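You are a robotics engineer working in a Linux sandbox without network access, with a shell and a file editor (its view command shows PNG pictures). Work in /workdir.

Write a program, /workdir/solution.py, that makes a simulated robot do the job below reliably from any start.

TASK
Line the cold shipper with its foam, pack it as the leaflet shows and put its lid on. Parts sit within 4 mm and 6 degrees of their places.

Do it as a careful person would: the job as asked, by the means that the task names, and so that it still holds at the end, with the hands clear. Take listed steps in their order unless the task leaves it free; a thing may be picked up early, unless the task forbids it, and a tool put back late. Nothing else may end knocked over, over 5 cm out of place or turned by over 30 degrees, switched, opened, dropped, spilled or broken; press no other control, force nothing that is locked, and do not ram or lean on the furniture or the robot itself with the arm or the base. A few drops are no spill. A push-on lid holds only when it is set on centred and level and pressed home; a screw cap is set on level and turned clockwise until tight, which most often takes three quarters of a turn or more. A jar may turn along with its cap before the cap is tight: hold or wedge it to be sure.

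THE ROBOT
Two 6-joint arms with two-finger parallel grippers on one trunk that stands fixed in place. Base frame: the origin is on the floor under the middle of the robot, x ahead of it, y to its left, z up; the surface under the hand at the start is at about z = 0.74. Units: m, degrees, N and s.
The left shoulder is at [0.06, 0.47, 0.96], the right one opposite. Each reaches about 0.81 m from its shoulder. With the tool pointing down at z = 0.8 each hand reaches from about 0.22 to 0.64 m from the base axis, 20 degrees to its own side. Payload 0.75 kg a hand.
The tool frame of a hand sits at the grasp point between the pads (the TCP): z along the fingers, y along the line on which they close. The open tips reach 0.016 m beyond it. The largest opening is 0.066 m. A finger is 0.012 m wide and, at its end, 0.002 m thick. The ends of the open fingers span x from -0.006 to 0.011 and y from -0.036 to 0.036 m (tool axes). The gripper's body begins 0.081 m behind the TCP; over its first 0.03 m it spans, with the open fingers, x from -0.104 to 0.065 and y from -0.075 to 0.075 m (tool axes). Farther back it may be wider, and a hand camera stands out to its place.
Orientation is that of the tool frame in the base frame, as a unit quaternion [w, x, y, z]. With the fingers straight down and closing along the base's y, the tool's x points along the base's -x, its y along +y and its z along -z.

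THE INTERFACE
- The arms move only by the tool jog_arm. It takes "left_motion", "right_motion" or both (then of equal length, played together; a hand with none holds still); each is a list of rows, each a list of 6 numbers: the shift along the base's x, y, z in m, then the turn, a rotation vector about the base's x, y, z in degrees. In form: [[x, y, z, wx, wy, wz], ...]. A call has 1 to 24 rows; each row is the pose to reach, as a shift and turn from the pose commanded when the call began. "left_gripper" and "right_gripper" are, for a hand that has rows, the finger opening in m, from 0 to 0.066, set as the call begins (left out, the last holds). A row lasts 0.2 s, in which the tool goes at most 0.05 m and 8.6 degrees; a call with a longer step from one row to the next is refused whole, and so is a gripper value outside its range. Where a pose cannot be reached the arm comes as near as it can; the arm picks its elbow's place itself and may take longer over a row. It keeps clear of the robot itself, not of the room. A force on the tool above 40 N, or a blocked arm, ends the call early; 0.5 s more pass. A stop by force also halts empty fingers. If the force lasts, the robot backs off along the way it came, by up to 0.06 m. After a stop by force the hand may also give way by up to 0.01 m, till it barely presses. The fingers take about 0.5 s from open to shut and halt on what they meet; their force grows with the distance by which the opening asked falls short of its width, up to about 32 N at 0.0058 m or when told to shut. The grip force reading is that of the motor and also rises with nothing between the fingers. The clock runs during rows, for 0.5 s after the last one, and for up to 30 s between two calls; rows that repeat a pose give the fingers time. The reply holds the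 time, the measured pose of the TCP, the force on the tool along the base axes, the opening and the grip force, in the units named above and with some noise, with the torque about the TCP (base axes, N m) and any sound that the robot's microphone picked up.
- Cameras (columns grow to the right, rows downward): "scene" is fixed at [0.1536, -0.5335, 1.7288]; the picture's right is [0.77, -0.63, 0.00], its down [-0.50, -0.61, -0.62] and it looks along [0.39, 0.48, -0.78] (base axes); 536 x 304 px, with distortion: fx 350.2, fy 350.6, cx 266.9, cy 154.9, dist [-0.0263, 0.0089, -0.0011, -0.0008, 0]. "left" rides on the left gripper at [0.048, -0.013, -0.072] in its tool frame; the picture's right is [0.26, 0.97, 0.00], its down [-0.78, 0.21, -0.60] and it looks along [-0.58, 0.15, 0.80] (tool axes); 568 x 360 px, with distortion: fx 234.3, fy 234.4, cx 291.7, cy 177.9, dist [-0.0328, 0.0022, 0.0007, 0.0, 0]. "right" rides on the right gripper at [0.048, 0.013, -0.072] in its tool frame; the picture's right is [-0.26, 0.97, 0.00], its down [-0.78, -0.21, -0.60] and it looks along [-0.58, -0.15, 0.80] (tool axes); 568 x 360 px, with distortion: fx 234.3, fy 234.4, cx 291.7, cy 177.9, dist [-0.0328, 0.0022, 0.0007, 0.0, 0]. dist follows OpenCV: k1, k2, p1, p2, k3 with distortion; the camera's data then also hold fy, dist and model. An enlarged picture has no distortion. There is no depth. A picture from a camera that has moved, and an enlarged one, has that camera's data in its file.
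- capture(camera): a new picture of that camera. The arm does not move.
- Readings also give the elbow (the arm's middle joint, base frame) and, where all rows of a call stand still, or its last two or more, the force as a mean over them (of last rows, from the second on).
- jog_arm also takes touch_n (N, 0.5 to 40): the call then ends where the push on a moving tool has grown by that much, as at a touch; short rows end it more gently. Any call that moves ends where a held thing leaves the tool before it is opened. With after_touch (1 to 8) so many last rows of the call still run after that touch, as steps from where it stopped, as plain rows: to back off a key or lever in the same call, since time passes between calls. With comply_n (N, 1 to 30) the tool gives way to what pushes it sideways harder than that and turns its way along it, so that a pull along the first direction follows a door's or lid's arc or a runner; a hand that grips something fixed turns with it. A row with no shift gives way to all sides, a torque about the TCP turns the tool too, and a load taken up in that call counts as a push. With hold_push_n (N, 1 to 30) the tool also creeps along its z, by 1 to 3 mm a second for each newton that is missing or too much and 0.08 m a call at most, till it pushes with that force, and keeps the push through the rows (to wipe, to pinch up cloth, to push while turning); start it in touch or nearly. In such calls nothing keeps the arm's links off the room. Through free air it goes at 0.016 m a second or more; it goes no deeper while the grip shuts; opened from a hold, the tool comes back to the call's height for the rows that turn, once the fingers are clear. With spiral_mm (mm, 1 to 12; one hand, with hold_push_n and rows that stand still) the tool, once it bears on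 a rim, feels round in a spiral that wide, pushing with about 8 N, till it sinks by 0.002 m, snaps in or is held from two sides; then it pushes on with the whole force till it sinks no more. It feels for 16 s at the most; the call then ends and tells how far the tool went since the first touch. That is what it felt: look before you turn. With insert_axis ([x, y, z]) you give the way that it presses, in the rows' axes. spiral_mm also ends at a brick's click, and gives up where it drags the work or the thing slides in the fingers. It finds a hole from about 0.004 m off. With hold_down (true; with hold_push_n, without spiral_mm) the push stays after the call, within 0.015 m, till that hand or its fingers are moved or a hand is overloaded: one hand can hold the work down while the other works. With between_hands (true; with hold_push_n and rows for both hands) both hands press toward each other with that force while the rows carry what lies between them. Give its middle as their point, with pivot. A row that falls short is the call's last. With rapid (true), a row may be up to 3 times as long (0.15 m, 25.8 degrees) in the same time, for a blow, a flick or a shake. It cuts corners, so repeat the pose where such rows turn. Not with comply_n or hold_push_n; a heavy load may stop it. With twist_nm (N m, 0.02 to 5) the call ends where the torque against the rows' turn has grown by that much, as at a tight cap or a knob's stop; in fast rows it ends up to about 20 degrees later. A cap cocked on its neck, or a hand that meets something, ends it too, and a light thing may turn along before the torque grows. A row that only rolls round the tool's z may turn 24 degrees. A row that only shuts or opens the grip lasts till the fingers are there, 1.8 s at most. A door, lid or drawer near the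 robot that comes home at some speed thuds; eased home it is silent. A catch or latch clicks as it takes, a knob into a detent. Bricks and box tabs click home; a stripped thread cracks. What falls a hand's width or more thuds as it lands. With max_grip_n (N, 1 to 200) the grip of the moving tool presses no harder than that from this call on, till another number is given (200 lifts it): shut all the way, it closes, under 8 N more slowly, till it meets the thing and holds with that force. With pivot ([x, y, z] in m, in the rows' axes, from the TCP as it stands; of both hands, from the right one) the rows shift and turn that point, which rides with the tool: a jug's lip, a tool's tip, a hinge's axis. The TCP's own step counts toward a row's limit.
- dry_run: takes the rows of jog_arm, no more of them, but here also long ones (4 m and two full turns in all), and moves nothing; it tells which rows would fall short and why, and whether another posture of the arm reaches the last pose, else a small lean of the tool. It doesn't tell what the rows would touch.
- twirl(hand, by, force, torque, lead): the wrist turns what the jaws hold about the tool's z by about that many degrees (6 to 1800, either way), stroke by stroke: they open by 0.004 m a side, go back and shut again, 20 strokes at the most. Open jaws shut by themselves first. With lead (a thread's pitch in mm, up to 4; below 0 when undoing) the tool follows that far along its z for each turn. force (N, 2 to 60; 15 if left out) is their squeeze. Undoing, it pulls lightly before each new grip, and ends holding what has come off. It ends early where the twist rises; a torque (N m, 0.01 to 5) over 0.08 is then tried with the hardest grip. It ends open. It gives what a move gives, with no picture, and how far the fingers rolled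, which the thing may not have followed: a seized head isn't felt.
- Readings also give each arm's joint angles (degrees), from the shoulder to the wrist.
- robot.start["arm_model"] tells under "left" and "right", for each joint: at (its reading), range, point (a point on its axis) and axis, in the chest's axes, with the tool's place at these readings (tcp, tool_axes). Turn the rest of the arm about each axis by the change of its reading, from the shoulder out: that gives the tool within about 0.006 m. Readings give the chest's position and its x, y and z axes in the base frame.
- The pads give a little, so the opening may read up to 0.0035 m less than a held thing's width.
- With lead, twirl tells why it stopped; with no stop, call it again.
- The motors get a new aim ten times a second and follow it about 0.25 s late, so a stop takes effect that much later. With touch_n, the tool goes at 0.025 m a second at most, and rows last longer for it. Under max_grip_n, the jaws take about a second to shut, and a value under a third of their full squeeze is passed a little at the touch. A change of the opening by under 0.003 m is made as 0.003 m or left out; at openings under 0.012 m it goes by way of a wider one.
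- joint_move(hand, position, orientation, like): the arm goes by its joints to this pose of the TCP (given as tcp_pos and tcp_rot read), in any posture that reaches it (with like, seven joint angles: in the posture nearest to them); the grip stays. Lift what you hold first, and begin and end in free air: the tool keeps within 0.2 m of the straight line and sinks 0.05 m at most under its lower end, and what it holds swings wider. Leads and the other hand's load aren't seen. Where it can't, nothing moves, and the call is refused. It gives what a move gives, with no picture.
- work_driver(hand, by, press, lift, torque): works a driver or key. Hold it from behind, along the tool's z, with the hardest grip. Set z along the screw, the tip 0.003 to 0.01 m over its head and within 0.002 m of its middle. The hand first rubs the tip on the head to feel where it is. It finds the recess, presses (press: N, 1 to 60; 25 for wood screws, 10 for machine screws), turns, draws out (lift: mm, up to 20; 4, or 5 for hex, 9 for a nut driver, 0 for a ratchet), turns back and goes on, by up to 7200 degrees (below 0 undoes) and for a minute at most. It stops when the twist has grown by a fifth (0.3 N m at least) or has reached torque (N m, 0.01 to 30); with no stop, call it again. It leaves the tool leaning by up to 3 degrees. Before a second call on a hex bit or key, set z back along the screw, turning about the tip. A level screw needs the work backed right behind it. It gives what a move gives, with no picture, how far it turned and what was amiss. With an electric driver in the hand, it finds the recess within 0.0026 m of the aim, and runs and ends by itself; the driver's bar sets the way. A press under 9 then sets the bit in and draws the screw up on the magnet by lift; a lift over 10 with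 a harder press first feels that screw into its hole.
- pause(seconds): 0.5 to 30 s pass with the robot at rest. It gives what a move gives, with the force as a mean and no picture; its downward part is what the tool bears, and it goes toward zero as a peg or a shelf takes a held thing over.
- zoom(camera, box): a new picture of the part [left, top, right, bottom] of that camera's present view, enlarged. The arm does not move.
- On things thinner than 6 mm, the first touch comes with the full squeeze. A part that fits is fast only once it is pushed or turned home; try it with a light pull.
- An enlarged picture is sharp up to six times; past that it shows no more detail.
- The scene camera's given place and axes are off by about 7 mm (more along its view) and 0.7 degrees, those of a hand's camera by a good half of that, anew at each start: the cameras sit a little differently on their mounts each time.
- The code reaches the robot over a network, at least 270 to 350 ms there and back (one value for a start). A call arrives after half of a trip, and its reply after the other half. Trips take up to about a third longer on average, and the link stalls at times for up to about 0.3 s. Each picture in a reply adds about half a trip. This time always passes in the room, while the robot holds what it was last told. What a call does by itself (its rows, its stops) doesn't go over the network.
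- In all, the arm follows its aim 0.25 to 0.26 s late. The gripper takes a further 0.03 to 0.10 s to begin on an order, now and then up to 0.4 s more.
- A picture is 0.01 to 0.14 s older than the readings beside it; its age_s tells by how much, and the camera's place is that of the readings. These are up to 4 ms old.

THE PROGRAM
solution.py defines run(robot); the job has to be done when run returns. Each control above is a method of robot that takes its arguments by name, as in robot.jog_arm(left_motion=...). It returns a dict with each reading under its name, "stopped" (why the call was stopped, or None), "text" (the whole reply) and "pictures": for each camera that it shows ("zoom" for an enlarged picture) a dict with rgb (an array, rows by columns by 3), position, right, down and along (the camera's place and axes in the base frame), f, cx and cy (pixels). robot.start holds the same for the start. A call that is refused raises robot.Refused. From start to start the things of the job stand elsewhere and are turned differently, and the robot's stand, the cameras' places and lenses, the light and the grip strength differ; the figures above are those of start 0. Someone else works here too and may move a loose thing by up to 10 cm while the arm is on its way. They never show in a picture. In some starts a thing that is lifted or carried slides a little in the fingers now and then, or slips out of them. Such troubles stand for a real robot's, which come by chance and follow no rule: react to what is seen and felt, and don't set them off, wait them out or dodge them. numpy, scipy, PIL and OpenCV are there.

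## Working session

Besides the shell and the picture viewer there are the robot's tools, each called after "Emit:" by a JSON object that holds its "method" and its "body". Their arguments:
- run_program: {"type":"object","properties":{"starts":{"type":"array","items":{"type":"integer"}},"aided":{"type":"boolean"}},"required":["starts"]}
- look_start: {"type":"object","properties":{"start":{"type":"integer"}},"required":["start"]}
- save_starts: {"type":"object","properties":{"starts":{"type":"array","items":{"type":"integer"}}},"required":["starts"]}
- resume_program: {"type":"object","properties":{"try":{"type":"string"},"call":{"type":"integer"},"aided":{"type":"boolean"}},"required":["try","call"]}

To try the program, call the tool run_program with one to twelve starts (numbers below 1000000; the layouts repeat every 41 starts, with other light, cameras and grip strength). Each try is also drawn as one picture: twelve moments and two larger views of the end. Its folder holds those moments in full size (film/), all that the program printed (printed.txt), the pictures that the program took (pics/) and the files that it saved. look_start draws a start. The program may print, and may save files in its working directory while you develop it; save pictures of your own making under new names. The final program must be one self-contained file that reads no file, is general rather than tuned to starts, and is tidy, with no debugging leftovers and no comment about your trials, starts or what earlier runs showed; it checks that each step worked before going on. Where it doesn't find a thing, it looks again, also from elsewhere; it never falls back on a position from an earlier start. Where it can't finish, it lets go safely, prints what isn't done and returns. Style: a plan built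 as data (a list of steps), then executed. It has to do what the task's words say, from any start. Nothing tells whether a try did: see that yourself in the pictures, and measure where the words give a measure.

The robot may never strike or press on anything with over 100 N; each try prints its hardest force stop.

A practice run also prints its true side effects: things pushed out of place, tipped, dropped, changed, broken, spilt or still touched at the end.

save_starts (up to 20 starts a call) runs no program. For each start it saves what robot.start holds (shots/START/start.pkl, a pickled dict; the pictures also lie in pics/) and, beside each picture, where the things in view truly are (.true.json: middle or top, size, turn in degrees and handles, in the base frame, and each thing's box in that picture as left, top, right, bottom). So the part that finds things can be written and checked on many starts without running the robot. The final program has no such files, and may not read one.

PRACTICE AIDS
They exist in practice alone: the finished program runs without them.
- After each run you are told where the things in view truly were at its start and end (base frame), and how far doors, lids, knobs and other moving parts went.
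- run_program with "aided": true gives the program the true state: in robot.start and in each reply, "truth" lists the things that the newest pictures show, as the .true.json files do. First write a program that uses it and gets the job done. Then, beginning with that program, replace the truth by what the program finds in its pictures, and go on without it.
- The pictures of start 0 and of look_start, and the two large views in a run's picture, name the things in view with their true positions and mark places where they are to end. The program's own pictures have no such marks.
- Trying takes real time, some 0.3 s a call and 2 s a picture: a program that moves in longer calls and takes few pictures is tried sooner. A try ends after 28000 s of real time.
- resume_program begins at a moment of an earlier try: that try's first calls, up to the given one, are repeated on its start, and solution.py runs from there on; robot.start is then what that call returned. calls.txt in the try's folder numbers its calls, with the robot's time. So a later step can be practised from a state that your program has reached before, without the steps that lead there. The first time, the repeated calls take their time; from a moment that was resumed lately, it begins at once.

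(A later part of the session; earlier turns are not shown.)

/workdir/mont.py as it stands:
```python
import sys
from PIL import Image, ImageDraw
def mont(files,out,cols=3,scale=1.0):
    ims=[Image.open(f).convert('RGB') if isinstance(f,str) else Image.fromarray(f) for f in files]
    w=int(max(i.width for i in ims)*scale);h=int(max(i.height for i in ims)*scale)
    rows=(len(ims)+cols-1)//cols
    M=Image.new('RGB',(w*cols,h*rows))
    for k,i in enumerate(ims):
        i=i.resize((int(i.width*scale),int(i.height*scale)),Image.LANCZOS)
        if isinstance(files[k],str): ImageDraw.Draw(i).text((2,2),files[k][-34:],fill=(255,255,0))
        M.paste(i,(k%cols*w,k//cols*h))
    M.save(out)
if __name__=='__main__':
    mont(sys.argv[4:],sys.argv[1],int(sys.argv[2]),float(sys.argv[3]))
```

```bash
mkdir -p /workdir/src && cd /workdir && cat > src/a_head.py <<'E'
"""Line a cold shipper with foam, pack it as its leaflet shows and put the lid on."""
import cv2
import numpy as np
from scipy import ndimage
from scipy.spatial import ConvexHull
from scipy.spatial.transform import Rotation

DEG = np.pi / 180
MM = 0.001
TABLE = 0.74
HANDS = ("left", "right")
OTHER = {"left": "right", "right": "left"}


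# ---------------------------------------------------------------- rigid poses

def rot(vector):
    return cv2.Rodrigues(np.asarray(vector, float))[0]


def rotvec(matrix):
    return Rotation.from_matrix(matrix).as_rotvec()


def pose(position=(0, 0, 0), axes=None):
    T = np.eye(4)
    T[:3, 3] = position
    if axes is not None:
        T[:3, :3] = axes
    return T


def flat(x, y, yaw, z=TABLE):
    return pose((x, y, z), rot((0, 0, yaw)))


def inv(T):
    return pose(-T[:3, :3].T @ T[:3, 3], T[:3, :3].T)


def apply(T, points):
    return np.asarray(points, float) @ T[:3, :3].T + T[:3, 3]


def moved(T, step):
    """T shifted by step[:3] and turned about its own origin by step[3:], in base axes."""
    return pose(T[:3, 3] + step[:3], rot(step[3:]) @ T[:3, :3])


def between(A, B):
    """The step that takes pose A to pose B."""
    return np.r_[B[:3, 3] - A[:3, 3], rotvec(B[:3, :3] @ A[:3, :3].T)]


def raised(T, height):
    return pose((0, 0, height)) @ T


def yaw_of(T):
    return np.arctan2(T[1, 0] - T[0, 1], T[0, 0] + T[1, 1])


def wrap(angle, period=2 * np.pi):
    return (angle + period / 2) % period - period / 2


def unit(vector):
    vector = np.asarray(vector, float)
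    return vector / np.maximum(np.linalg.norm(vector, axis=-1, keepdims=True), 1e-12)


DOWN = np.diag([-1.0, 1.0, -1.0])


def tool_pose(position, heading=0.0, lean=0.0):
    """Fingers down with the camera facing `heading`; `lean` swings the tips that way."""
    return pose(position, rot((0, 0, heading)) @ rot((0, -lean, 0)) @ DOWN)

E
cat > explore.py <<'E'
import sys,pickle,time
exec(open('/workdir/src/a_head.py').read())
J6=[0,1,3,4,5,6]
class Arm:
    def __init__(s,hand,start):
        m=start['arm_model'][hand]; s.hand=hand
        s.q0=np.array(m['at'])[J6]*DEG
        s.lim=np.array(m['range'])[J6]*DEG
        c=np.array([0,0,0.96])
        s.pts=np.array(m['point'])[J6]+c; s.ax=unit(np.array(m['axis'])[J6])
        s.T0=pose(np.array(m['tcp'])+c,Rotation.from_matrix(np.array(m['tool_axes']).T).as_matrix())
        s.q=s.q0.copy(); s.qc=s.q0.copy(); s.cmd=s.T0.copy()
    def fk(s,q,jac=False):
        T=np.eye(4); P=[];A=[]
        for j in range(6):
            P.append(apply(T,s.pts[j]));A.append(T[:3,:3]@s.ax[j])
            R=rot(s.ax[j]*(q[j]-s.q0[j])); T=T@pose(s.pts[j]-R@s.pts[j],R)
        T=T@s.T0
        if not jac: return T
        P=np.array(P);A=np.array(A)
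        return T,np.c_[np.cross(A,T[:3,3]-P),A].T
    def ik(s,T,q):
        q=q.copy()
        for i in range(50):
            F,J=s.fk(q,True); e=between(F,T)
            if np.abs(e).max()<1e-6: break
            d=np.linalg.solve(J.T@J+1e-5*np.eye(6),J.T@e); q+=d*min(1,0.3/np.abs(d).max())
        return q
    def read(s,r):
        w=r[s.hand+'_tcp_rot']
        s.T=pose(r[s.hand+'_tcp_pos'],Rotation.from_quat([*w[1:],w[0]]).as_matrix())
        s.qr=np.array(r[s.hand+'_joint angles'])[J6]*DEG
        s.q=s.ik(s.T,s.qr)
class X:
    def __init__(s,robot):
        s.r=robot; s.arm={h:Arm(h,robot.start) for h in HANDS}; s.log=[]; s.last=robot.start; s.pics=[]
        for a in s.arm.values(): a.read(robot.start)
    def go(s,grip=None,**tg):
        n=1
        for h,T in tg.items():
            e=between(s.arm[h].cmd,T); n=max(n,np.linalg.norm(e[:3])/0.03,np.linalg.norm(e[3:])/(7*DEG))
        n=int(np.ceil(n))
        path={h:[moved(s.arm[h].cmd,between(s.arm[h].cmd,T)*(i+1)/n) for i in range(n)]+[T] for h,T in tg.items()}
        for k in range(0,n+1,24):
            kw={}
            for h in tg:
                a=s.arm[h]
                kw[h+'_motion']=[(between(a.cmd,T)*[1,1,1,1/DEG,1/DEG,1/DEG]).tolist() for T in path[h][k:k+24]]
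                if grip is not None: kw[h+'_gripper']=grip
                a.cmd=path[h][k:k+24][-1]
            r=s.r.jog_arm(**kw); s.last=r
        for h in tg:
            a=s.arm[h]; q=a.q; a.read(r); a.qc=a.ik(a.cmd,a.q)
            _,J=a.fk(a.q,True)
            print(h,'lag',((a.qc-a.q)/DEG).round(2),'dq',((a.q-q)/DEG).round(0),'fkerr',((a.q-a.qr)/DEG).round(2),'tau',(J.T@np.r_[r[h+'_mean force'],r[h+'_wrist_torque']]).round(2) if h+'_mean force' in r else '',r['stopped'])
    def pic(s,cam,box=None,tag=''):
        t=time.time()
        r=s.r.capture(camera=cam) if box is None else s.r.zoom(camera=cam,box=[int(b) for b in box])
        p=dict(list(r['pictures'].values())[0]); p.update(cam=cam,tag=tag,truth=r.get('truth'),q={h:a.q.copy() for h,a in s.arm.items()},T={h:a.T.copy() for h,a in s.arm.items()},width={h:s.last[h+'_width'] for h in HANDS})
        s.pics.append(p); cv2.imwrite('p%02d_%s.png'%(len(s.pics)-1,tag),p['rgb'][...,::-1]); print('pic',time.time()-t)
        return p
    def save(s): pickle.dump((s.pics,{k:v for k,v in s.r.start.items()}),open('pics.pkl','wb'))
E
cat > solution.py <<'E'
import sys; sys.path.insert(0,'/workdir')
from explore import *
def run(robot):
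    np.set_printoptions(suppress=True,linewidth=200)
    x=X(robot)
    x.go(left=tool_pose((0.33,0.38,0.93),0,-15*DEG),right=tool_pose((0.35,-0.2,0.93),0,0))
    x.pic('left',tag='pad'); x.pic('right',tag='bricks')
    x.go(left=tool_pose((0.39,0.38,0.86),6*DEG,0),right=tool_pose((0.42,-0.11,0.93),80*DEG,10*DEG))
    x.pic('left',tag='pad'); x.pic('right',tag='box')
    x.go(grip=0.018,left=tool_pose((0.39,0.38,0.86),6*DEG,0),right=tool_pose((0.42,-0.11,0.93),80*DEG,20*DEG))
    x.pic('left',tag='pad'); x.pic('right',tag='box')
    x.go(grip=0.066,left=tool_pose((0.53,0.38,0.93),0,-10*DEG),right=tool_pose((0.66,-0.284,0.93),0,-10*DEG))
    x.pic('left',tag='rack'); x.pic('right',tag='lid')
    x.go(left=tool_pose((0.585,0.38,0.89),-90*DEG,0),right=tool_pose((0.60,-0.284,0.86),0,45*DEG))
    x.pic('left',tag='rack'); x.pic('right',tag='lid')
    x.go(left=tool_pose((0.585,0.48,0.93),-90*DEG,0),right=tool_pose((0.74,-0.33,0.88),85*DEG,0))
    x.pic('left',tag='rack'); x.pic('right',tag='lid')
    x.save()
E
```

```text
(no output)
```

Emit:
{"method": "run_program", "body": {"starts": [0], "aided": true}}

```text
start 0: the program ran to its end; ended at 25 s after 18 calls; force stops 0; side effects: none; picture: runs/005_start0/film.png
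truly, at the start (base frame, m): cold shipper middle [0.44, 0.048, 0.781], turned -7.0 degrees; foam floor pad middle [0.391, 0.381, 0.784], turned -84.0 degrees; long foam panel middle [0.64, 0.38, 0.788], turned -90.0 degrees; short foam panel middle [0.53, 0.444, 0.788], turned -90.0 degrees; ice brick middle [0.509, -0.118, 0.784], turned -85.0 degrees; frozen pesto jar middle [0.499, -0.294, 0.781], turned 72.0 degrees; long foam panel middle [0.585, 0.38, 0.788], turned -90.0 degrees; short foam panel middle [0.53, 0.316, 0.788], turned -90.0 degrees; ice brick middle [0.4, -0.111, 0.784], turned -76.0 degrees; frozen pesto jar middle [0.323, -0.246, 0.781], turned -32.0 degrees; shipper lid middle [0.744, -0.284, 0.768], turned -98.0 degrees; frozen sausage stromboli middle [0.525, -0.458, 0.756], turned -87.0 degrees
truly, at the end (base frame, m): cold shipper middle [0.44, 0.048, 0.781], turned -7.0 degrees; foam floor pad middle [0.391, 0.381, 0.784], turned -84.0 degrees; long foam panel middle [0.64, 0.38, 0.788], turned -90.0 degrees; short foam panel middle [0.53, 0.444, 0.788], turned -90.0 degrees; ice brick middle [0.509, -0.118, 0.784], turned -85.0 degrees; frozen pesto jar middle [0.499, -0.294, 0.781], turned 72.0 degrees; long foam panel middle [0.585, 0.38, 0.788], turned -90.0 degrees; short foam panel middle [0.53, 0.316, 0.788], turned -90.0 degrees; ice brick middle [0.4, -0.111, 0.784], turned -76.0 degrees; frozen pesto jar middle [0.323, -0.246, 0.781], turned -32.0 degrees; shipper lid middle [0.744, -0.284, 0.768], turned -98.0 degrees; frozen sausage stromboli middle [0.525, -0.458, 0.756], turned -87.0 degrees; brown pizza box lid flap middle [0.48, -0.542, 0.741], turned to 0.0 degrees (shut 90.0, open 0.0); cold shipper leaflet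 middle [0.789, 0.192, 0.873], turned -92.0 degrees; brown pizza box right lid wing middle [0.596, -0.66, 0.741], turned to 0.0 degrees (shut 90.0, open 0.0)
truly, parts that move: brown pizza box lid flap turns from 90 (shut) to 0 (open) degrees: 0 at the start, 0 to 0 on the way, 0 at the end; brown pizza box right lid wing turns from 90 (shut) to 0 (open) degrees: 0 at the start, 0 to 0 on the way, 0 at the end
left lag [ 0.12  1.19 -0.01 -0.74 -0.45  0.19] dq [-34.  -5.  35.   5. -17. -36.] fkerr [-0.01 -0.05  0.05  0.04 -0.08 -0.  ] tau  None
right lag [-0.62 -0.46  0.47  0.1  -0.41 -0.32] dq [ -1. -11.  25.  -0. -15.  -1.] fkerr [ 0.08  0.05 -0.06 -0.07  0.04  0.  ] tau  None
pic 0.6148667335510254
pic 0.671844482421875
left lag [ 0.24  1.29 -0.6  -0.71  0.21  0.95] dq [ -0.   8.   4.  -4. -27.   6.] fkerr [ 0.    0.02  0.07 -0.17 -0.05  0.24] tau  None
right lag [ 0.17 -0.12  0.18 -1.37 -1.42  0.48] dq [ -1.  15. -23.   8.   1. -83.] fkerr [-0.03  0.02 -0.13 -0.04  0.14 -0.1 ] tau  None
pic 0.7427535057067871
pic 0.6904487609863281
left lag [ 0.32  1.05 -0.58 -0.7   0.06  0.8 ] dq [-0.  0. -0. -0.  0.  0.] fkerr [-0.08 -0.04  0.05  0.02 -0.   -0.01] tau  None
right lag [ 0.1  -1.63  1.4  -0.97 -2.08  0.25] dq [ -3.  -3.   8.   8. -11.  -7.] fkerr [-0.03  0.02 -0.01 -0.04 -0.02  0.02] tau  None
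pic 0.5799758434295654
pic 0.6281802654266357
left lag [ -0.72   8.16 -16.64  -0.48  10.45  -1.82] dq [ -4.  17. -38.   2.  29.  -9.] fkerr [-0.07 -0.06  0.05  0.03  0.03 -0.06] tau  None
right lag [-6.46  1.69  0.   -3.43  5.66 17.23] dq [-17.  37. -71. -10.  48.  47.] fkerr [ 0.02  0.18 -0.36  0.12  0.24  0.03] tau  None
pic 0.6126008033752441
pic 0.583585262298584
left lag [  0.42   5.48 -13.54  -3.2    6.18  -0.01] dq [ -2.   9.  -7.   1.  -8. -92.] fkerr [ 0.01 -0.01 -0.09 -0.05  0.09  0.01] tau  None
right lag [-10.57   5.98 -15.44  41.12  -3.9  -23.83] dq [  13.  -37.   99. -109.  -83.  103.] fkerr [-0.14 -0.08  0.07 -0.43 -0.15  0.28] tau  None
pic 0.6548442840576172
pic 0.5950686931610107
left lag [  0.36   4.09 -13.69  -3.2    5.9   -0.55] dq [-11.  -2.  -1.   0.   5. -10.] fkerr [-0.05  0.06 -0.06  0.05  0.01  0.02] tau  None
right lag [ -3.77   0.68   0.   -11.8    5.21   8.2 ] dq [ -20.   40.  -96.  115.   68. -185.] fkerr [-0.04 -0.57  1.21  0.01 -0.62 -0.13] tau  None
pic 0.5520801544189453
pic 0.6789658069610596
```

```bash
cd /workdir; d=$(ls -d runs/*|tail -1); cat $d/printed.txt; python3 mont.py m.png 3 1 $d/p*_*.png
```

```text
left lag [ 0.12  1.19 -0.01 -0.74 -0.45  0.19] dq [-34.  -5.  35.   5. -17. -36.] fkerr [-0.01 -0.05  0.05  0.04 -0.08 -0.  ] tau  None
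right lag [-0.62 -0.46  0.47  0.1  -0.41 -0.32] dq [ -1. -11.  25.  -0. -15.  -1.] fkerr [ 0.08  0.05 -0.06 -0.07  0.04  0.  ] tau  None
pic 0.6148667335510254
pic 0.671844482421875
left lag [ 0.24  1.29 -0.6  -0.71  0.21  0.95] dq [ -0.   8.   4.  -4. -27.   6.] fkerr [ 0.    0.02  0.07 -0.17 -0.05  0.24] tau  None
right lag [ 0.17 -0.12  0.18 -1.37 -1.42  0.48] dq [ -1.  15. -23.   8.   1. -83.] fkerr [-0.03  0.02 -0.13 -0.04  0.14 -0.1 ] tau  None
pic 0.7427535057067871
pic 0.6904487609863281
left lag [ 0.32  1.05 -0.58 -0.7   0.06  0.8 ] dq [-0.  0. -0. -0.  0.  0.] fkerr [-0.08 -0.04  0.05  0.02 -0.   -0.01] tau  None
right lag [ 0.1  -1.63  1.4  -0.97 -2.08  0.25] dq [ -3.  -3.   8.   8. -11.  -7.] fkerr [-0.03  0.02 -0.01 -0.04 -0.02  0.02] tau  None
pic 0.5799758434295654
pic 0.6281802654266357
left lag [ -0.72   8.16 -16.64  -0.48  10.45  -1.82] dq [ -4.  17. -38.   2.  29.  -9.] fkerr [-0.07 -0.06  0.05  0.03  0.03 -0.06] tau  None
right lag [-6.46  1.69  0.   -3.43  5.66 17.23] dq [-17.  37. -71. -10.  48.  47.] fkerr [ 0.02  0.18 -0.36  0.12  0.24  0.03] tau  None
pic 0.6126008033752441
pic 0.583585262298584
left lag [  0.42   5.48 -13.54  -3.2    6.18  -0.01] dq [ -2.   9.  -7.   1.  -8. -92.] fkerr [ 0.01 -0.01 -0.09 -0.05  0.09  0.01] tau  None
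right lag [-10.57   5.98 -15.44  41.12  -3.9  -23.83] dq [  13.  -37.   99. -109.  -83.  103.] fkerr [-0.14 -0.08  0.07 -0.43 -0.15  0.28] tau  None
pic 0.6548442840576172
pic 0.5950686931610107
left lag [  0.36   4.09 -13.69  -3.2    5.9   -0.55] dq [-11.  -2.  -1.   0.   5. -10.] fkerr [-0.05  0.06 -0.06  0.05  0.01  0.02] tau  None
right lag [ -3.77   0.68   0.   -11.8    5.21   8.2 ] dq [ -20.   40.  -96.  115.   68. -185.] fkerr [-0.04 -0.57  1.21  0.01 -0.62 -0.13] tau  None
pic 0.5520801544189453
pic 0.6789658069610596
```

View /workdir/m.png

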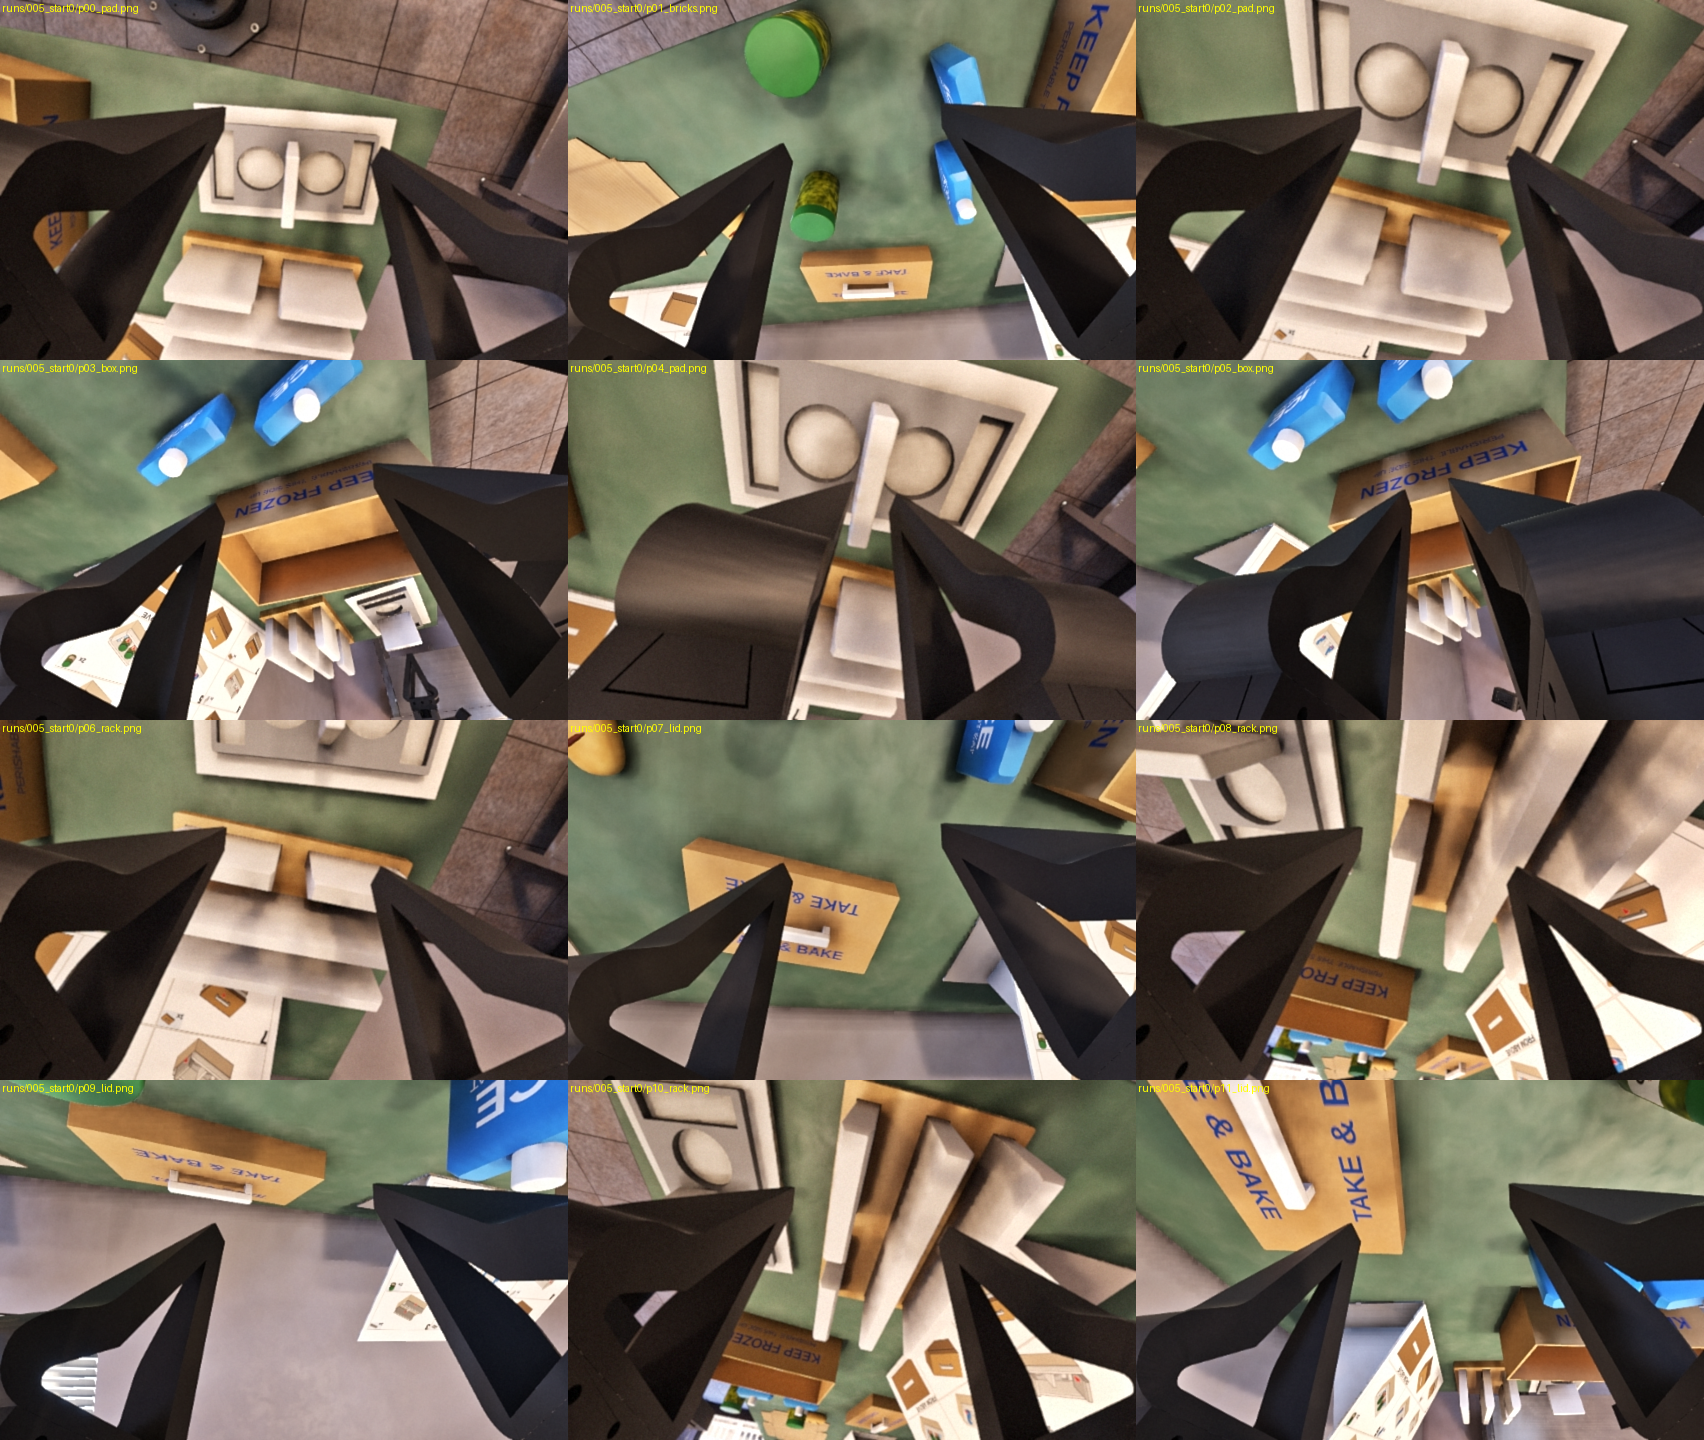

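```bash
cd /workdir && cat > layouts.py <<'E'
import json,pickle,os
import numpy as np
def truth(s):
    T={}
    for c in ('scene','left','right'):
        for t in json.load(open(f'/workdir/shots/{s}/pics/000_{c}.true.json'))['things']:
            if 'centre' in t: T[(t['name'],tuple(t['centre']))]=t
    return list(T.values())
if __name__=='__main__':
  for s in range(41):
    if not os.path.exists(f'/workdir/shots/{s}'): continue
    d=pickle.load(open(f'/workdir/shots/{s}/start.pkl','rb')); T=truth(s)
    def g(n,sy,f=1): return ' '.join(('(%.2f %.2f %d)'%(t['centre'][0],t['centre'][1],t['yaw']%180) if f else '')+'r%.2f'%np.hypot(t['centre'][0]-.06,t['centre'][1]-sy) for t in T if t['name']==n)
    print(s,'box',g('cold shipper',.47),g('cold shipper',-.47,0),'lid',g('shipper lid',-.47),'L',g('long foam panel',.47)[:20],'jar',g('frozen pesto jar',-.47,0),'ice',g('ice brick',-.47,0),d['pictures']['scene']['position'].round(1) if s>18 else '')
E
python3 layouts.py
cat > solution.py <<'E'
import sys; sys.path.insert(0,'/workdir')
from explore import *
def run(robot):
    np.set_printoptions(suppress=True,linewidth=200)
    x=X(robot); h='left'; a=x.arm[h]
    T=tool_pose((0.42,0.1,0.98),-45*DEG,10*DEG); w=Rotation.from_matrix(T[:3,:3]).as_quat()
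    r=robot.jog_arm(right_motion=[[0,-0.03*i,0,0,0,0] for i in range(1,9)])
    r=robot.joint_move(hand=h,position=T[:3,3].tolist(),orientation=[w[3],*w[:3]])
    print([l for l in r['text'].split('\n') if not l.startswith(('left_','right_','chest'))])
    a.cmd=T; a.read(r); qc=a.ik(T,a.q); print('lag',((qc-a.q)/DEG).round(2))
    def mv(dq,n=2):
        nonlocal qc
        rows=[(between(a.cmd,a.fk(qc+dq*(i+1)/n))*[1,1,1,1/DEG,1/DEG,1/DEG]).tolist() for i in range(n)]
        r=robot.jog_arm(left_motion=rows+[rows[-1]]*2); qc=qc+dq; a.cmd=a.fk(qc); a.read(r)
        _,J=a.fk(a.q,True)
        print('dq',(dq/DEG).round(1),'lag',((qc-a.q)/DEG).round(2),'tau',(J.T@np.r_[r[h+'_mean force'],r[h+'_wrist_torque']]).round(2))
    mv(np.zeros(6))
    for s in (1,1,-1,-1,1,-1): mv(np.array([1,1,-1,1,1,1])*3*DEG*s)
    for s in (1,1,-1,-1): mv(np.array([1,-1,-1,-1,1,1])*2*DEG*s,10)
    for s in [1]*7: mv(np.array([1,-1,-1,-1,1,1])*0.3*DEG*s,1)
    for s in (1,-1): mv(np.array([-30,-20,30,5,-10,-40])*DEG*s,10)
    for k in range(2):
        rows=[(between(a.cmd,a.fk(qc+np.array([.5,1,-.7,1,.7,.7])*DEG*s))*[1,1,1,1/DEG,1/DEG,1/DEG]).tolist() for s in (1.6,-1.4,1.2,-1,.8,-.6,.4,-.2,0,0)]
        r=robot.jog_arm(left_motion=rows); mv(np.zeros(6))
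E
```

```text
0 box (0.44 0.05 173)r0.57 r0.64 lid (0.74 -0.28 82)r0.71 L (0.64 0.38 90)r0.59  jar r0.47 r0.35 ice r0.57 r0.49 
1 box (0.42 0.10 56)r0.51 r0.67 lid (0.62 -0.29 27)r0.59 L (0.59 0.38 90)r0.54  jar r0.71 r0.34 ice r0.58 r0.49 
2 box (0.48 0.08 137)r0.58 r0.69 lid (0.55 -0.22 80)r0.55 L (0.59 0.38 90)r0.54  jar r0.41 r0.31 ice r0.49 r0.42 
3 box (0.41 0.14 164)r0.48 r0.70 lid (0.55 -0.14 91)r0.58 L (0.59 0.38 90)r0.54  jar r0.40 r0.32 ice r0.50 r0.46 
4 box (0.47 0.15 70)r0.52 r0.74 lid (0.68 -0.21 93)r0.67 L (0.64 0.43 90)r0.58  jar r0.40 r0.47 ice r0.61 r0.50 
5 box (0.54 0.05 1)r0.64 r0.70 lid (0.63 -0.24 87)r0.61 L (0.69 0.38 90)r0.64  jar r0.48 r0.38 ice r0.52 r0.50 
6 box (0.47 0.11 146)r0.55 r0.72 lid (0.62 -0.30 14)r0.59 L (0.59 0.38 90)r0.54  jar r0.63 r0.36 ice r0.45 r0.51 
7 box (0.51 -0.01 82)r0.66 r0.64 lid (0.57 -0.35 89)r0.52 L (0.59 0.28 90)r0.56  jar r0.33 r0.46 ice r0.39 r0.39 
8 box (0.42 0.01 71)r0.58 r0.60 lid (0.62 -0.33 5)r0.58 L (0.59 0.28 90)r0.56  jar r0.32 r0.26 ice r0.39 r0.51 
9 box (0.43 0.05 3)r0.56 r0.64 lid (0.51 -0.36 172)r0.46 L (0.59 0.28 90)r0.56  jar r0.57 r0.26 ice r0.44 r0.50 
10 box (0.41 0.05 118)r0.55 r0.62 lid (0.56 -0.30 63)r0.53 L (0.59 0.33 90)r0.55  jar r0.34 r0.30 ice r0.41 r0.38 
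11 box (0.58 0.09 87)r0.65 r0.76 lid (0.58 -0.22 87)r0.58 L (0.64 0.38 90)r0.59  jar r0.43 r0.58 ice r0.54 r0.47 
12 box (0.57 0.10 30)r0.63 r0.76 lid (0.60 -0.24 83)r0.59 L (0.64 0.38 90)r0.59  jar r0.41 r0.38 ice r0.55 r0.44 
13 box (0.52 0.01 57)r0.65 r0.66 lid (0.61 -0.38 25)r0.56 L (0.59 0.28 90)r0.56  jar r0.29 r0.27 ice r0.49 r0.40 
14 box (0.46 0.08 74)r0.55 r0.68 lid (0.58 -0.24 86)r0.57 L (0.64 0.38 90)r0.59  jar r0.39 r0.34 ice r0.51 r0.48 
15 box (0.51 -0.04 12)r0.69 r0.62 lid (0.62 -0.33 111)r0.57 L (0.59 0.33 90)r0.55  jar r0.28 r0.39 ice r0.44 r0.37 
16 box (0.46 0.01 25)r0.61 r0.62 lid (0.69 -0.28 169)r0.66 L (0.59 0.28 90)r0.56  jar r0.30 r0.33 ice r0.50 r0.37 
17 box (0.54 0.07 13)r0.62 r0.73 lid (0.58 -0.19 95)r0.59 L (0.64 0.38 90)r0.59  jar r0.43 r0.38 ice r0.53 r0.47 
18 box (0.42 0.12 153)r0.50 r0.69 lid (0.62 -0.25 157)r0.60 L (0.59 0.38 90)r0.54  jar r0.30 r0.34 ice r0.53 r0.39 
19 box (0.55 0.12 66)r0.60 r0.76 lid (0.67 -0.23 80)r0.65 L (0.64 0.43 90)r0.58  jar r0.61 r0.49 ice r0.53 r0.62 [0.2 0.3 1.9]
20 box (0.46 0.17 170)r0.50 r0.75 lid (0.58 -0.19 167)r0.59 L (0.54 0.43 90)r0.48  jar r0.42 r0.27 ice r0.51 r0.49 [0.1 0.2 1.9]
21 box (0.48 0.12 17)r0.55 r0.73 lid (0.65 -0.23 82)r0.63 L (0.64 0.38 90)r0.59  jar r0.44 r0.70 ice r0.52 r0.48 [0.2 0.2 1.9]
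22 box (0.45 0.03 0)r0.59 r0.63 lid (0.54 -0.25 66)r0.53 L (0.59 0.33 90)r0.55  jar r0.35 r0.27 ice r0.43 r0.39 [0.  0.1 2.2]
23 box (0.44 0.12 172)r0.52 r0.70 lid (0.61 -0.27 98)r0.59 L (0.64 0.33 90)r0.60  jar r0.77 r0.35 ice r0.59 r0.52 [0.2 0.1 2. ]
24 box (0.49 0.08 9)r0.58 r0.70 lid (0.59 -0.29 113)r0.56 L (0.59 0.33 90)r0.55  jar r0.34 r0.22 ice r0.48 r0.38 [-0.1  0.7  2. ]
25 box (0.46 0.10 87)r0.54 r0.70 lid (0.71 -0.26 4)r0.68 L (0.64 0.38 90)r0.59  jar r0.46 r0.30 ice r0.50 r0.49 [0.2 0.2 2. ]
26 box (0.47 0.09 171)r0.56 r0.69 lid (0.60 -0.16 81)r0.62 L (0.64 0.38 90)r0.59  jar r0.44 r0.36 ice r0.53 r0.50 [ 0.3 -0.2  1.8]
27 box (0.44 0.15 52)r0.49 r0.73 lid (0.59 -0.16 90)r0.61 L (0.64 0.43 90)r0.58  jar r0.37 r0.49 ice r0.55 r0.49 [-0.1  0.7  2. ]
28 box (0.53 0.04 70)r0.64 r0.69 lid (0.60 -0.30 89)r0.57 L (0.64 0.33 90)r0.60  jar r0.49 r0.40 ice r0.50 r0.45 [0.2 0.2 2. ]
29 box (0.42 0.16 110)r0.47 r0.73 lid (0.59 -0.21 86)r0.59 L (0.64 0.43 90)r0.58  jar r0.44 r0.39 ice r0.58 r0.47 [0.3 0.3 1.9]
```

Emit:
{"method": "run_program", "body": {"starts": [1]}}

```text
start 1: the program ran to its end; ended at 55 s after 26 calls; force stops 0; side effects: none; picture: runs/006_start1/film.png
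truly, at the start (base frame, m): cold shipper middle [0.416, 0.098, 0.781], turned 56.0 degrees; foam floor pad middle [0.354, 0.376, 0.784], turned -95.0 degrees; long foam panel middle [0.59, 0.38, 0.788], turned -90.0 degrees; short foam panel middle [0.48, 0.444, 0.788], turned -90.0 degrees; ice brick middle [0.492, -0.088, 0.784], turned -119.0 degrees; frozen pesto jar middle [0.611, -0.024, 0.781], turned -63.0 degrees; long foam panel middle [0.535, 0.38, 0.788], turned -90.0 degrees; short foam panel middle [0.48, 0.316, 0.788], turned -90.0 degrees; ice brick middle [0.384, -0.104, 0.784], turned -90.0 degrees; frozen pesto jar middle [0.296, -0.229, 0.781], turned 20.0 degrees; shipper lid middle [0.618, -0.291, 0.768], turned 27.0 degrees
truly, at the end (base frame, m): cold shipper middle [0.416, 0.098, 0.781], turned 56.0 degrees; foam floor pad middle [0.354, 0.376, 0.784], turned -95.0 degrees; long foam panel middle [0.59, 0.38, 0.788], turned -90.0 degrees; short foam panel middle [0.48, 0.444, 0.788], turned -90.0 degrees; ice brick middle [0.492, -0.088, 0.784], turned -119.0 degrees; frozen pesto jar middle [0.611, -0.024, 0.781], turned -63.0 degrees; long foam panel middle [0.535, 0.38, 0.788], turned -90.0 degrees; short foam panel middle [0.48, 0.316, 0.788], turned -90.0 degrees; ice brick middle [0.384, -0.104, 0.784], turned -90.0 degrees; frozen pesto jar middle [0.296, -0.229, 0.781], turned 20.0 degrees; shipper lid middle [0.618, -0.291, 0.768], turned 27.0 degrees; frozen sausage stromboli middle [0.475, -0.458, 0.756], turned -87.0 degrees; cold shipper leaflet middle [0.787, 0.072, 0.873], turned -90.0 degrees; brown pizza box lid flap middle [0.43, -0.542, 0.741], turned to 0.0 degrees (shut 90.0, open 0.0)
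truly, parts that move: brown pizza box lid flap turns from 90 (shut) to 0 (open) degrees: 0 at the start, 0 to 0 on the way, 0 at the end
0. 0.] lag [-0.2  -0.52 -0.86 -0.07 -0.14 -0.39] tau [0.12 0.6  2.49 0.16 1.86 0.11]
dq [ 3.  3. -3.  3.  3.  3.] lag [ 0.02 -0.36 -1.13  0.28  0.22 -0.02] tau [ 0.24  0.99  3.03 -0.08  2.07 -0.13]
dq [ 3.  3. -3.  3.  3.  3.] lag [ 0.05 -0.49 -1.1   0.27  0.17 -0.02] tau [ 0.2   1.11  3.13 -0.2   2.11 -0.09]
dq [-3. -3.  3. -3. -3. -3.] lag [-0.07 -1.96 -0.34 -0.02 -0.08 -0.19] tau [-0.1  -0.08 -2.62  0.13 -2.23  0.08]
dq [-3. -3.  3. -3. -3. -3.] lag [-0.13 -2.13  0.17 -0.29 -0.34 -0.42] tau [ 0.12 -0.28 -3.12  0.18 -2.4   0.11]
dq [ 3.  3. -3.  3.  3.  3.] lag [ 0.04 -0.66 -0.71  0.32 -0.05  0.1 ] tau [ 0.    0.66  2.2  -0.14  1.62 -0.06]
dq [-3. -3.  3. -3. -3. -3.] lag [-0.04 -1.95 -0.27 -0.06 -0.07 -0.13] tau [ 0.16 -0.17 -2.99  0.17 -2.33  0.07]
dq [ 2. -2. -2. -2.  2.  2.] lag [ 0.36 -2.03 -0.94 -0.33  0.01  0.42] tau [-0.26  2.08  1.08 -0.09 -0.15 -0.08]
dq [ 2. -2. -2. -2.  2.  2.] lag [ 0.31 -2.02 -0.71 -0.09 -0.31  0.23] tau [-0.35  2.11  1.06 -0.02 -0.19 -0.05]
dq [-2.  2.  2.  2. -2. -2.] lag [-0.22 -0.38 -0.08  0.24 -0.2  -0.22] tau [ 0.19 -1.23 -0.81  0.04 -0.03  0.07]
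dq [-2.  2.  2.  2. -2. -2.] lag [-0.24 -0.57 -0.06  0.18 -0.26  0.03] tau [ 0.32 -1.39 -0.91  0.14 -0.06  0.09]
dq [ 0.3 -0.3 -0.3 -0.3  0.3  0.3] lag [ 0.   -0.83 -0.41  0.06 -0.15  0.25] tau [ 0.35  0.36  1.55  0.18  1.15 -0.02]
dq [ 0.3 -0.3 -0.3 -0.3  0.3  0.3] lag [ 0.28 -1.11 -0.59  0.14 -0.01  0.46] tau [-0.21  0.57  1.14 -0.06  0.75 -0.08]
dq [ 0.3 -0.3 -0.3 -0.3  0.3  0.3] lag [ 0.34 -1.47 -0.63 -0.12 -0.17  0.51] tau [-0.39  1.51  1.96 -0.11  0.88 -0.05]
dq [ 0.3 -0.3 -0.3 -0.3  0.3  0.3] lag [ 0.25 -1.79 -0.87  0.02  0.04  0.35] tau [-0.16  1.28  0.08 -0.08 -0.47 -0.09]
dq [ 0.3 -0.3 -0.3 -0.3  0.3  0.3] lag [ 0.33 -2.05 -0.75 -0.25 -0.12  0.44] tau [-0.35  2.03  1.08 -0.13 -0.12 -0.1 ]
dq [ 0.3 -0.3 -0.3 -0.3  0.3  0.3] lag [ 0.24 -1.94 -0.95 -0.36 -0.04  0.43] tau [-0.3   1.9   0.91 -0.1  -0.21 -0.1 ]
dq [ 0.3 -0.3 -0.3 -0.3  0.3  0.3] lag [ 0.31 -2.13 -0.59 -0.31 -0.15  0.36] tau [-0.42  2.07  1.09 -0.1  -0.11 -0.07]
dq [-30. -20.  30.   5. -10. -40.] lag [-0.59 -1.39 -0.34  0.6   0.12 -1.04] tau [ 0.09  0.03 -2.36  0.1  -1.57  0.07]
dq [ 30.  20. -30.  -5.  10.  40.] lag [ 0.16 -0.3  -1.27 -0.13  0.15  0.39] tau [-0.09  0.92  2.99  0.04  2.02 -0.05]
dq [0. 0. 0. 0. 0. 0.] lag [-0.06 -1.12 -0.62  0.24  0.16 -0.04] tau [-0.06 -0.24 -0.83  0.07 -0.51  0.01]
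dq [0. 0. 0. 0. 0. 0.] lag [-0.03 -1.32 -0.78 -0.    0.   -0.08] tau [ 0.13  0.06 -1.23  0.09 -1.03  0.05]
```

```bash
cd /workdir && d=$(ls -d runs/*|tail -1); head -14 $d/printed.txt
```

```text
['clock: 4.0']
lag [-0.23 -0.48 -0.93  0.   -0.26 -0.54]
dq [0. 0. 0. 0. 0. 0.] lag [-0.2  -0.52 -0.86 -0.07 -0.14 -0.39] tau [0.12 0.6  2.49 0.16 1.86 0.11]
dq [ 3.  3. -3.  3.  3.  3.] lag [ 0.02 -0.36 -1.13  0.28  0.22 -0.02] tau [ 0.24  0.99  3.03 -0.08  2.07 -0.13]
dq [ 3.  3. -3.  3.  3.  3.] lag [ 0.05 -0.49 -1.1   0.27  0.17 -0.02] tau [ 0.2   1.11  3.13 -0.2   2.11 -0.09]
dq [-3. -3.  3. -3. -3. -3.] lag [-0.07 -1.96 -0.34 -0.02 -0.08 -0.19] tau [-0.1  -0.08 -2.62  0.13 -2.23  0.08]
dq [-3. -3.  3. -3. -3. -3.] lag [-0.13 -2.13  0.17 -0.29 -0.34 -0.42] tau [ 0.12 -0.28 -3.12  0.18 -2.4   0.11]
dq [ 3.  3. -3.  3.  3.  3.] lag [ 0.04 -0.66 -0.71  0.32 -0.05  0.1 ] tau [ 0.    0.66  2.2  -0.14  1.62 -0.06]
dq [-3. -3.  3. -3. -3. -3.] lag [-0.04 -1.95 -0.27 -0.06 -0.07 -0.13] tau [ 0.16 -0.17 -2.99  0.17 -2.33  0.07]
dq [ 2. -2. -2. -2.  2.  2.] lag [ 0.36 -2.03 -0.94 -0.33  0.01  0.42] tau [-0.26  2.08  1.08 -0.09 -0.15 -0.08]
dq [ 2. -2. -2. -2.  2.  2.] lag [ 0.31 -2.02 -0.71 -0.09 -0.31  0.23] tau [-0.35  2.11  1.06 -0.02 -0.19 -0.05]
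dq [-2.  2.  2.  2. -2. -2.] lag [-0.22 -0.38 -0.08  0.24 -0.2  -0.22] tau [ 0.19 -1.23 -0.81  0.04 -0.03  0.07]
dq [-2.  2.  2.  2. -2. -2.] lag [-0.24 -0.57 -0.06  0.18 -0.26  0.03] tau [ 0.32 -1.39 -0.91  0.14 -0.06  0.09]
dq [ 0.3 -0.3 -0.3 -0.3  0.3  0.3] lag [ 0.   -0.83 -0.41  0.06 -0.15  0.25] tau [ 0.35  0.36  1.55  0.18  1.15 -0.02]
```

```bash
cd /workdir && cat > src/b_arm.py <<'E'

# ---------------------------------------------------------------- the arms

class Trouble(Exception):
    """A step did not work out."""


JOINTS = [0, 1, 3, 4, 5, 6]
FRICTION_LAG = np.array([0.27, 0.78, 0.42, 0.25, 0.15, 0.25]) * DEG
OPEN = 0.066


class Arm:
    """Kinematics of one arm, and how far its soft joints trail their commands."""

    def __init__(self, hand, start):
        model = start["arm_model"][hand]
        chest = np.round(start["chest position"], 2)
        self.hand = hand
        self.zero = np.array(model["at"])[JOINTS] * DEG
        self.limits = np.array(model["range"])[JOINTS] * DEG + [4 * DEG, -4 * DEG]
        self.limits[2, 0] = 24 * DEG
        self.limits[4, 0] = 12 * DEG
        self.points = np.array(model["point"])[JOINTS] + chest
        self.axes = unit(np.array(model["axis"])[JOINTS])
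        self.shoulder = self.points[1]
        axes = Rotation.from_matrix(np.array(model["tool_axes"]).T).as_matrix()
        self.home = pose(np.array(model["tcp"]) + chest, axes)
        self.command = self.home.copy()
        self.command_known = False
        self.lag = np.array([-FRICTION_LAG, FRICTION_LAG])
        self.side = np.zeros(6)
        self.grip = OPEN
        self.read(start)

    def chain(self, q):
        """Tool pose, and a point on each joint's axis with that axis."""
        R, t, points, axes = np.eye(3), np.zeros(3), [], []
        for point, axis, angle in zip(self.points, self.axes, q - self.zero):
            points.append(R @ point + t)
            axes.append(R @ axis)
            R = R @ rot(axis * angle)
            t = points[-1] - R @ point
        return pose(t, R) @ self.home, np.array(points), np.array(axes)

    def fk(self, q):
        return self.chain(q)[0]

    def jacobian(self, q):
        T, points, axes = self.chain(q)
        return T, np.c_[np.cross(axes, T[:3, 3] - points), axes].T

    def seed(self, T):
        """Rough joint angles for a pose, with the elbow up and the wrist bent down."""
        wrist = apply(T @ inv(self.home), self.points[4]) - self.shoulder
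        upper, fore = np.linalg.norm(self.points[[2, 4]] - self.points[[1, 2]], axis=1)
        half = np.arccos(min(np.linalg.norm(wrist) / (upper + fore), 0.985))
        slope = np.arctan2(np.hypot(*wrist[:2]), wrist[2])
        bearing = np.arctan2(wrist[1], wrist[0])
        sense = np.sign(self.axes[0, 2])
        roll = wrap(bearing - yaw_of(T @ pose(axes=DOWN)))
        crank = 11.3 * DEG
        return np.array([sense * bearing, slope - half - crank, 2 * half + crank, 0,
                         max(np.pi - slope - half, 0.5), sense * roll])

    def ik(self, T, q=None):
        """Joint angles that read as pose T, or None."""
        q = self.seed(T) if q is None else q.copy()
        for _ in range(25):
            here, J = self.jacobian(q)
            error = between(here, T)
            if np.abs(error).max() < 2e-5:
                q[5] = wrap(q[5])
                inside = np.all(q >= self.limits[:, 0]) and np.all(q <= self.limits[:, 1])
                return q if inside else None
            step = np.linalg.solve(J.T @ J + 1e-6 * np.eye(6), J.T @ error)
            q += step * min(1, 0.35 / np.abs(step).max())
            q[2] = max(q[2], 15 * DEG)
        return None

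    def read(self, reply):
        """Blend the rounded readings into precise joint angles."""
        angles = np.array(reply[self.hand + "_joint angles"])[JOINTS] * DEG
        w, *xyz = reply[self.hand + "_tcp_rot"]
        told = pose(reply[self.hand + "_tcp_pos"], Rotation.from_quat([*xyz, w]).as_matrix())
        T, J = self.jacobian(angles)
        weight = 1 / np.repeat([0.15 * MM, 0.12 * DEG], 3)
        A = np.r_[J * weight[:, None], np.eye(6) / (0.04 * DEG)]
        b = np.r_[between(T, told) * weight, np.zeros(6)]
        self.q = angles + np.linalg.lstsq(A, b, rcond=None)[0]
        self.reading = self.fk(self.q)
        self.width = reply[self.hand + "_width"]

    def lead(self, path, start):
        """Commands that make the joints follow `path` in spite of their friction."""
        commands = []
        for before, q in zip([start, *path], path):
            self.side = np.clip(self.side + (q - before) / (0.03 * DEG), -1, 1)
            share = (self.side + 1) / 2
            commands.append(q + self.lag[0] * (1 - share) + self.lag[1] * share)
        return commands

    def learn(self, commanded, before):
        """Update the lag from where a gentle move through free air has ended."""
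        seen, went = commanded - self.q, self.q - before
        for j in range(6):
            k = int(self.side[j] > 0)
            change = np.clip(seen[j] - self.lag[k, j], -2 * DEG, 2 * DEG)
            if abs(self.side[j]) == 1 and abs(went[j]) > 3 * DEG:
                self.lag[:, j] += 0.8 * change
            elif abs(self.side[j]) == 1 and went[j] * self.side[j] > 0.06 * DEG:
                self.lag[k, j] += 0.8 * change
                self.lag[1 - k, j] += 0.3 * change
            elif change * self.side[j] > 0:
                self.lag[k, j] += change
        middle, half = self.lag.mean(0), (self.lag[1] - self.lag[0]) / 2
        half = np.clip(half, 0.3 * FRICTION_LAG, 3 * FRICTION_LAG)
        self.lag = np.array([middle - half, middle + half])

E
cat > explore.py <<'E'
import sys,pickle,time
exec(open('/workdir/src/a_head.py').read())
exec(open('/workdir/src/b_arm.py').read())
np.set_printoptions(suppress=True,linewidth=200)
def eased(n):
    s=np.arange(1,n+1)/n
    return s*s*(3-2*s)
class X:
    def __init__(s,robot):
        s.r=robot; s.arm={h:Arm(h,robot.start) for h in HANDS}; s.last=robot.start; s.pics=[]; s.verbose=False; s.truth={}
        s.note(robot.start)
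        for h in HANDS: s.sync(h)
    def note(s,r):
        s.last=r
        for a in s.arm.values(): a.read(r)
        ex=[l for l in r['text'].split('\n') if not l.startswith(('left_','right_','chest','clock','left joints','right joints'))]
        if ex: print(ex)
    def things(s,name): return sorted([t for t in s.r.start['truth'] if t['name']==name],key=lambda t:t['centre'])
    def sync(s,h):
        a=s.arm[h]; T=raised(a.reading,0.005); w=Rotation.from_matrix(T[:3,:3]).as_quat()
        s.note(s.r.joint_move(hand=h,position=T[:3,3].tolist(),orientation=[w[3],*w[:3]],like=s.last[h+'_joint angles'])); a.cmd=a.command=T
    def play(s,paths,grip=None,learn=True,**kw0):
        n=len(list(paths.values())[0]); before={h:s.arm[h].q for h in paths}
        cm={h:s.arm[h].lead(p,s.arm[h].q) for h,p in paths.items()}
        for k in range(0,n,24):
            kw=dict(kw0)
            for h in paths:
                a=s.arm[h]; P=[a.fk(q) for q in cm[h][k:k+24]]
                kw[h+'_motion']=[(between(a.command,T)*[1,1,1,1/DEG,1/DEG,1/DEG]).tolist() for T in P]
                if grip is not None: kw[h+'_gripper']=grip
                a.command=P[-1]
            s.note(s.r.jog_arm(**kw))
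        for h in paths:
            a=s.arm[h]
            if learn: a.learn(cm[h][-1],before[h])
            if s.verbose: print(h,'err',(between(a.fk(paths[h][-1]),a.reading)/np.repeat([MM,DEG],3)).round(1),'lag',(a.lag/DEG).round(2).tolist(),s.last[h+'_wrist_force'],a.width)
    def go(s,grip=None,line=False,learn=True,settle=0,**tg):
        n=2; Q={}
        for h,T in tg.items():
            a=s.arm[h]; Q[h]=a.ik(T)
            if Q[h] is None: print('unreachable',h,T[:3,3]); Q[h]=a.q; tg[h]=a.reading
            e=between(a.reading,tg[h]); n=max(n,1+np.linalg.norm(e[:3])/0.02,1+np.linalg.norm(e[3:])/(4*DEG),1+np.abs(Q[h]-a.q).max()/(4*DEG))
        n=int(np.ceil(n)); paths={}
        for h in tg:
            a=s.arm[h]
            paths[h]=[a.ik(moved(a.reading,between(a.reading,tg[h])*t),a.q+(Q[h]-a.q)*t) if line else a.q+(Q[h]-a.q)*t for t in eased(n)]
        s.play(paths,grip,learn)
        if settle: s.go(settle=settle-1,**tg)
    def grip(s,h,w,**kw):
        s.note(s.r.jog_arm(**{h+'_motion':[[0]*6]*2,h+'_gripper':w},**kw)); print('grip',h,s.arm[h].width,s.last[h+'_finger_force'])
    def pic(s,cam,box=None,tag=''):
        r=s.r.capture(camera=cam) if box is None else s.r.zoom(camera=cam,box=[int(b) for b in box])
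        p=dict(list(r['pictures'].values())[0]); p.update(cam=cam,tag=tag,truth=r.get('truth'),q={h:a.q.copy() for h,a in s.arm.items()},side={h:a.side.copy() for h,a in s.arm.items()},T={h:a.reading.copy() for h,a in s.arm.items()},width={h:s.last[h+'_width'] for h in HANDS})
        s.pics.append(p); cv2.imwrite('p%02d_%s.png'%(len(s.pics)-1,tag),p['rgb'][...,::-1])
        return p
    def zoom_on(s,point,radius,tag=''):
        p=s.r.start['pictures']['scene']; d=np.array(point)-p['position']; z=d@p['along']
        u,v=p['cx']+p['f']*(d@p['right'])/z,p['cy']+p['f']*(d@p['down'])/z; k=p['f']*radius/z
        return s.pic('scene',[max(0,u-k),max(0,v-k),min(536,u+k),min(304,v+k)],tag)
    def save(s): pickle.dump((s.pics,{k:v for k,v in s.r.start.items()}),open('pics.pkl','wb'))
E
cat > solution.py <<'E'
import sys; sys.path.insert(0,'/workdir')
from explore import *
def run(robot):
    x=X(robot); x.verbose=True
    b=x.things('cold shipper')[0]; B=flat(*b['centre'][:2],b['yaw']*DEG)
    G=tool_pose((-0.02,0.071,0.065),0,0)
    x.go(left=raised(B@G,0.08),right=tool_pose((0.35,-0.3,0.98),45*DEG,20*DEG),settle=2)
    for d in ((2,0,0),(0,2,0),(-1,-1,0),(0,0,-3),(1,0,0),(0,-1,1)):
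        x.go(left=pose(np.array(d)*MM)@x.arm['left'].reading)
    x.go(left=B@G,line=True); x.pic('left',tag='wall')
    x.grip('left',0.0,max_grip_n=15); x.pic('left',tag='wall')
    B2=flat(0.40,0.13,32*DEG)
    x.go(left=B2@G,line=True); x.pic('left',tag='wall'); x.zoom_on(B2[:3,3]+[0,0,.05],0.15)
    x.grip('left',0.03)
    x.go(left=raised(B2@G,0.1),line=True); x.pic('left',tag='wall'); x.pic('right')
    x.save()
E
```

```text
(no output)
```

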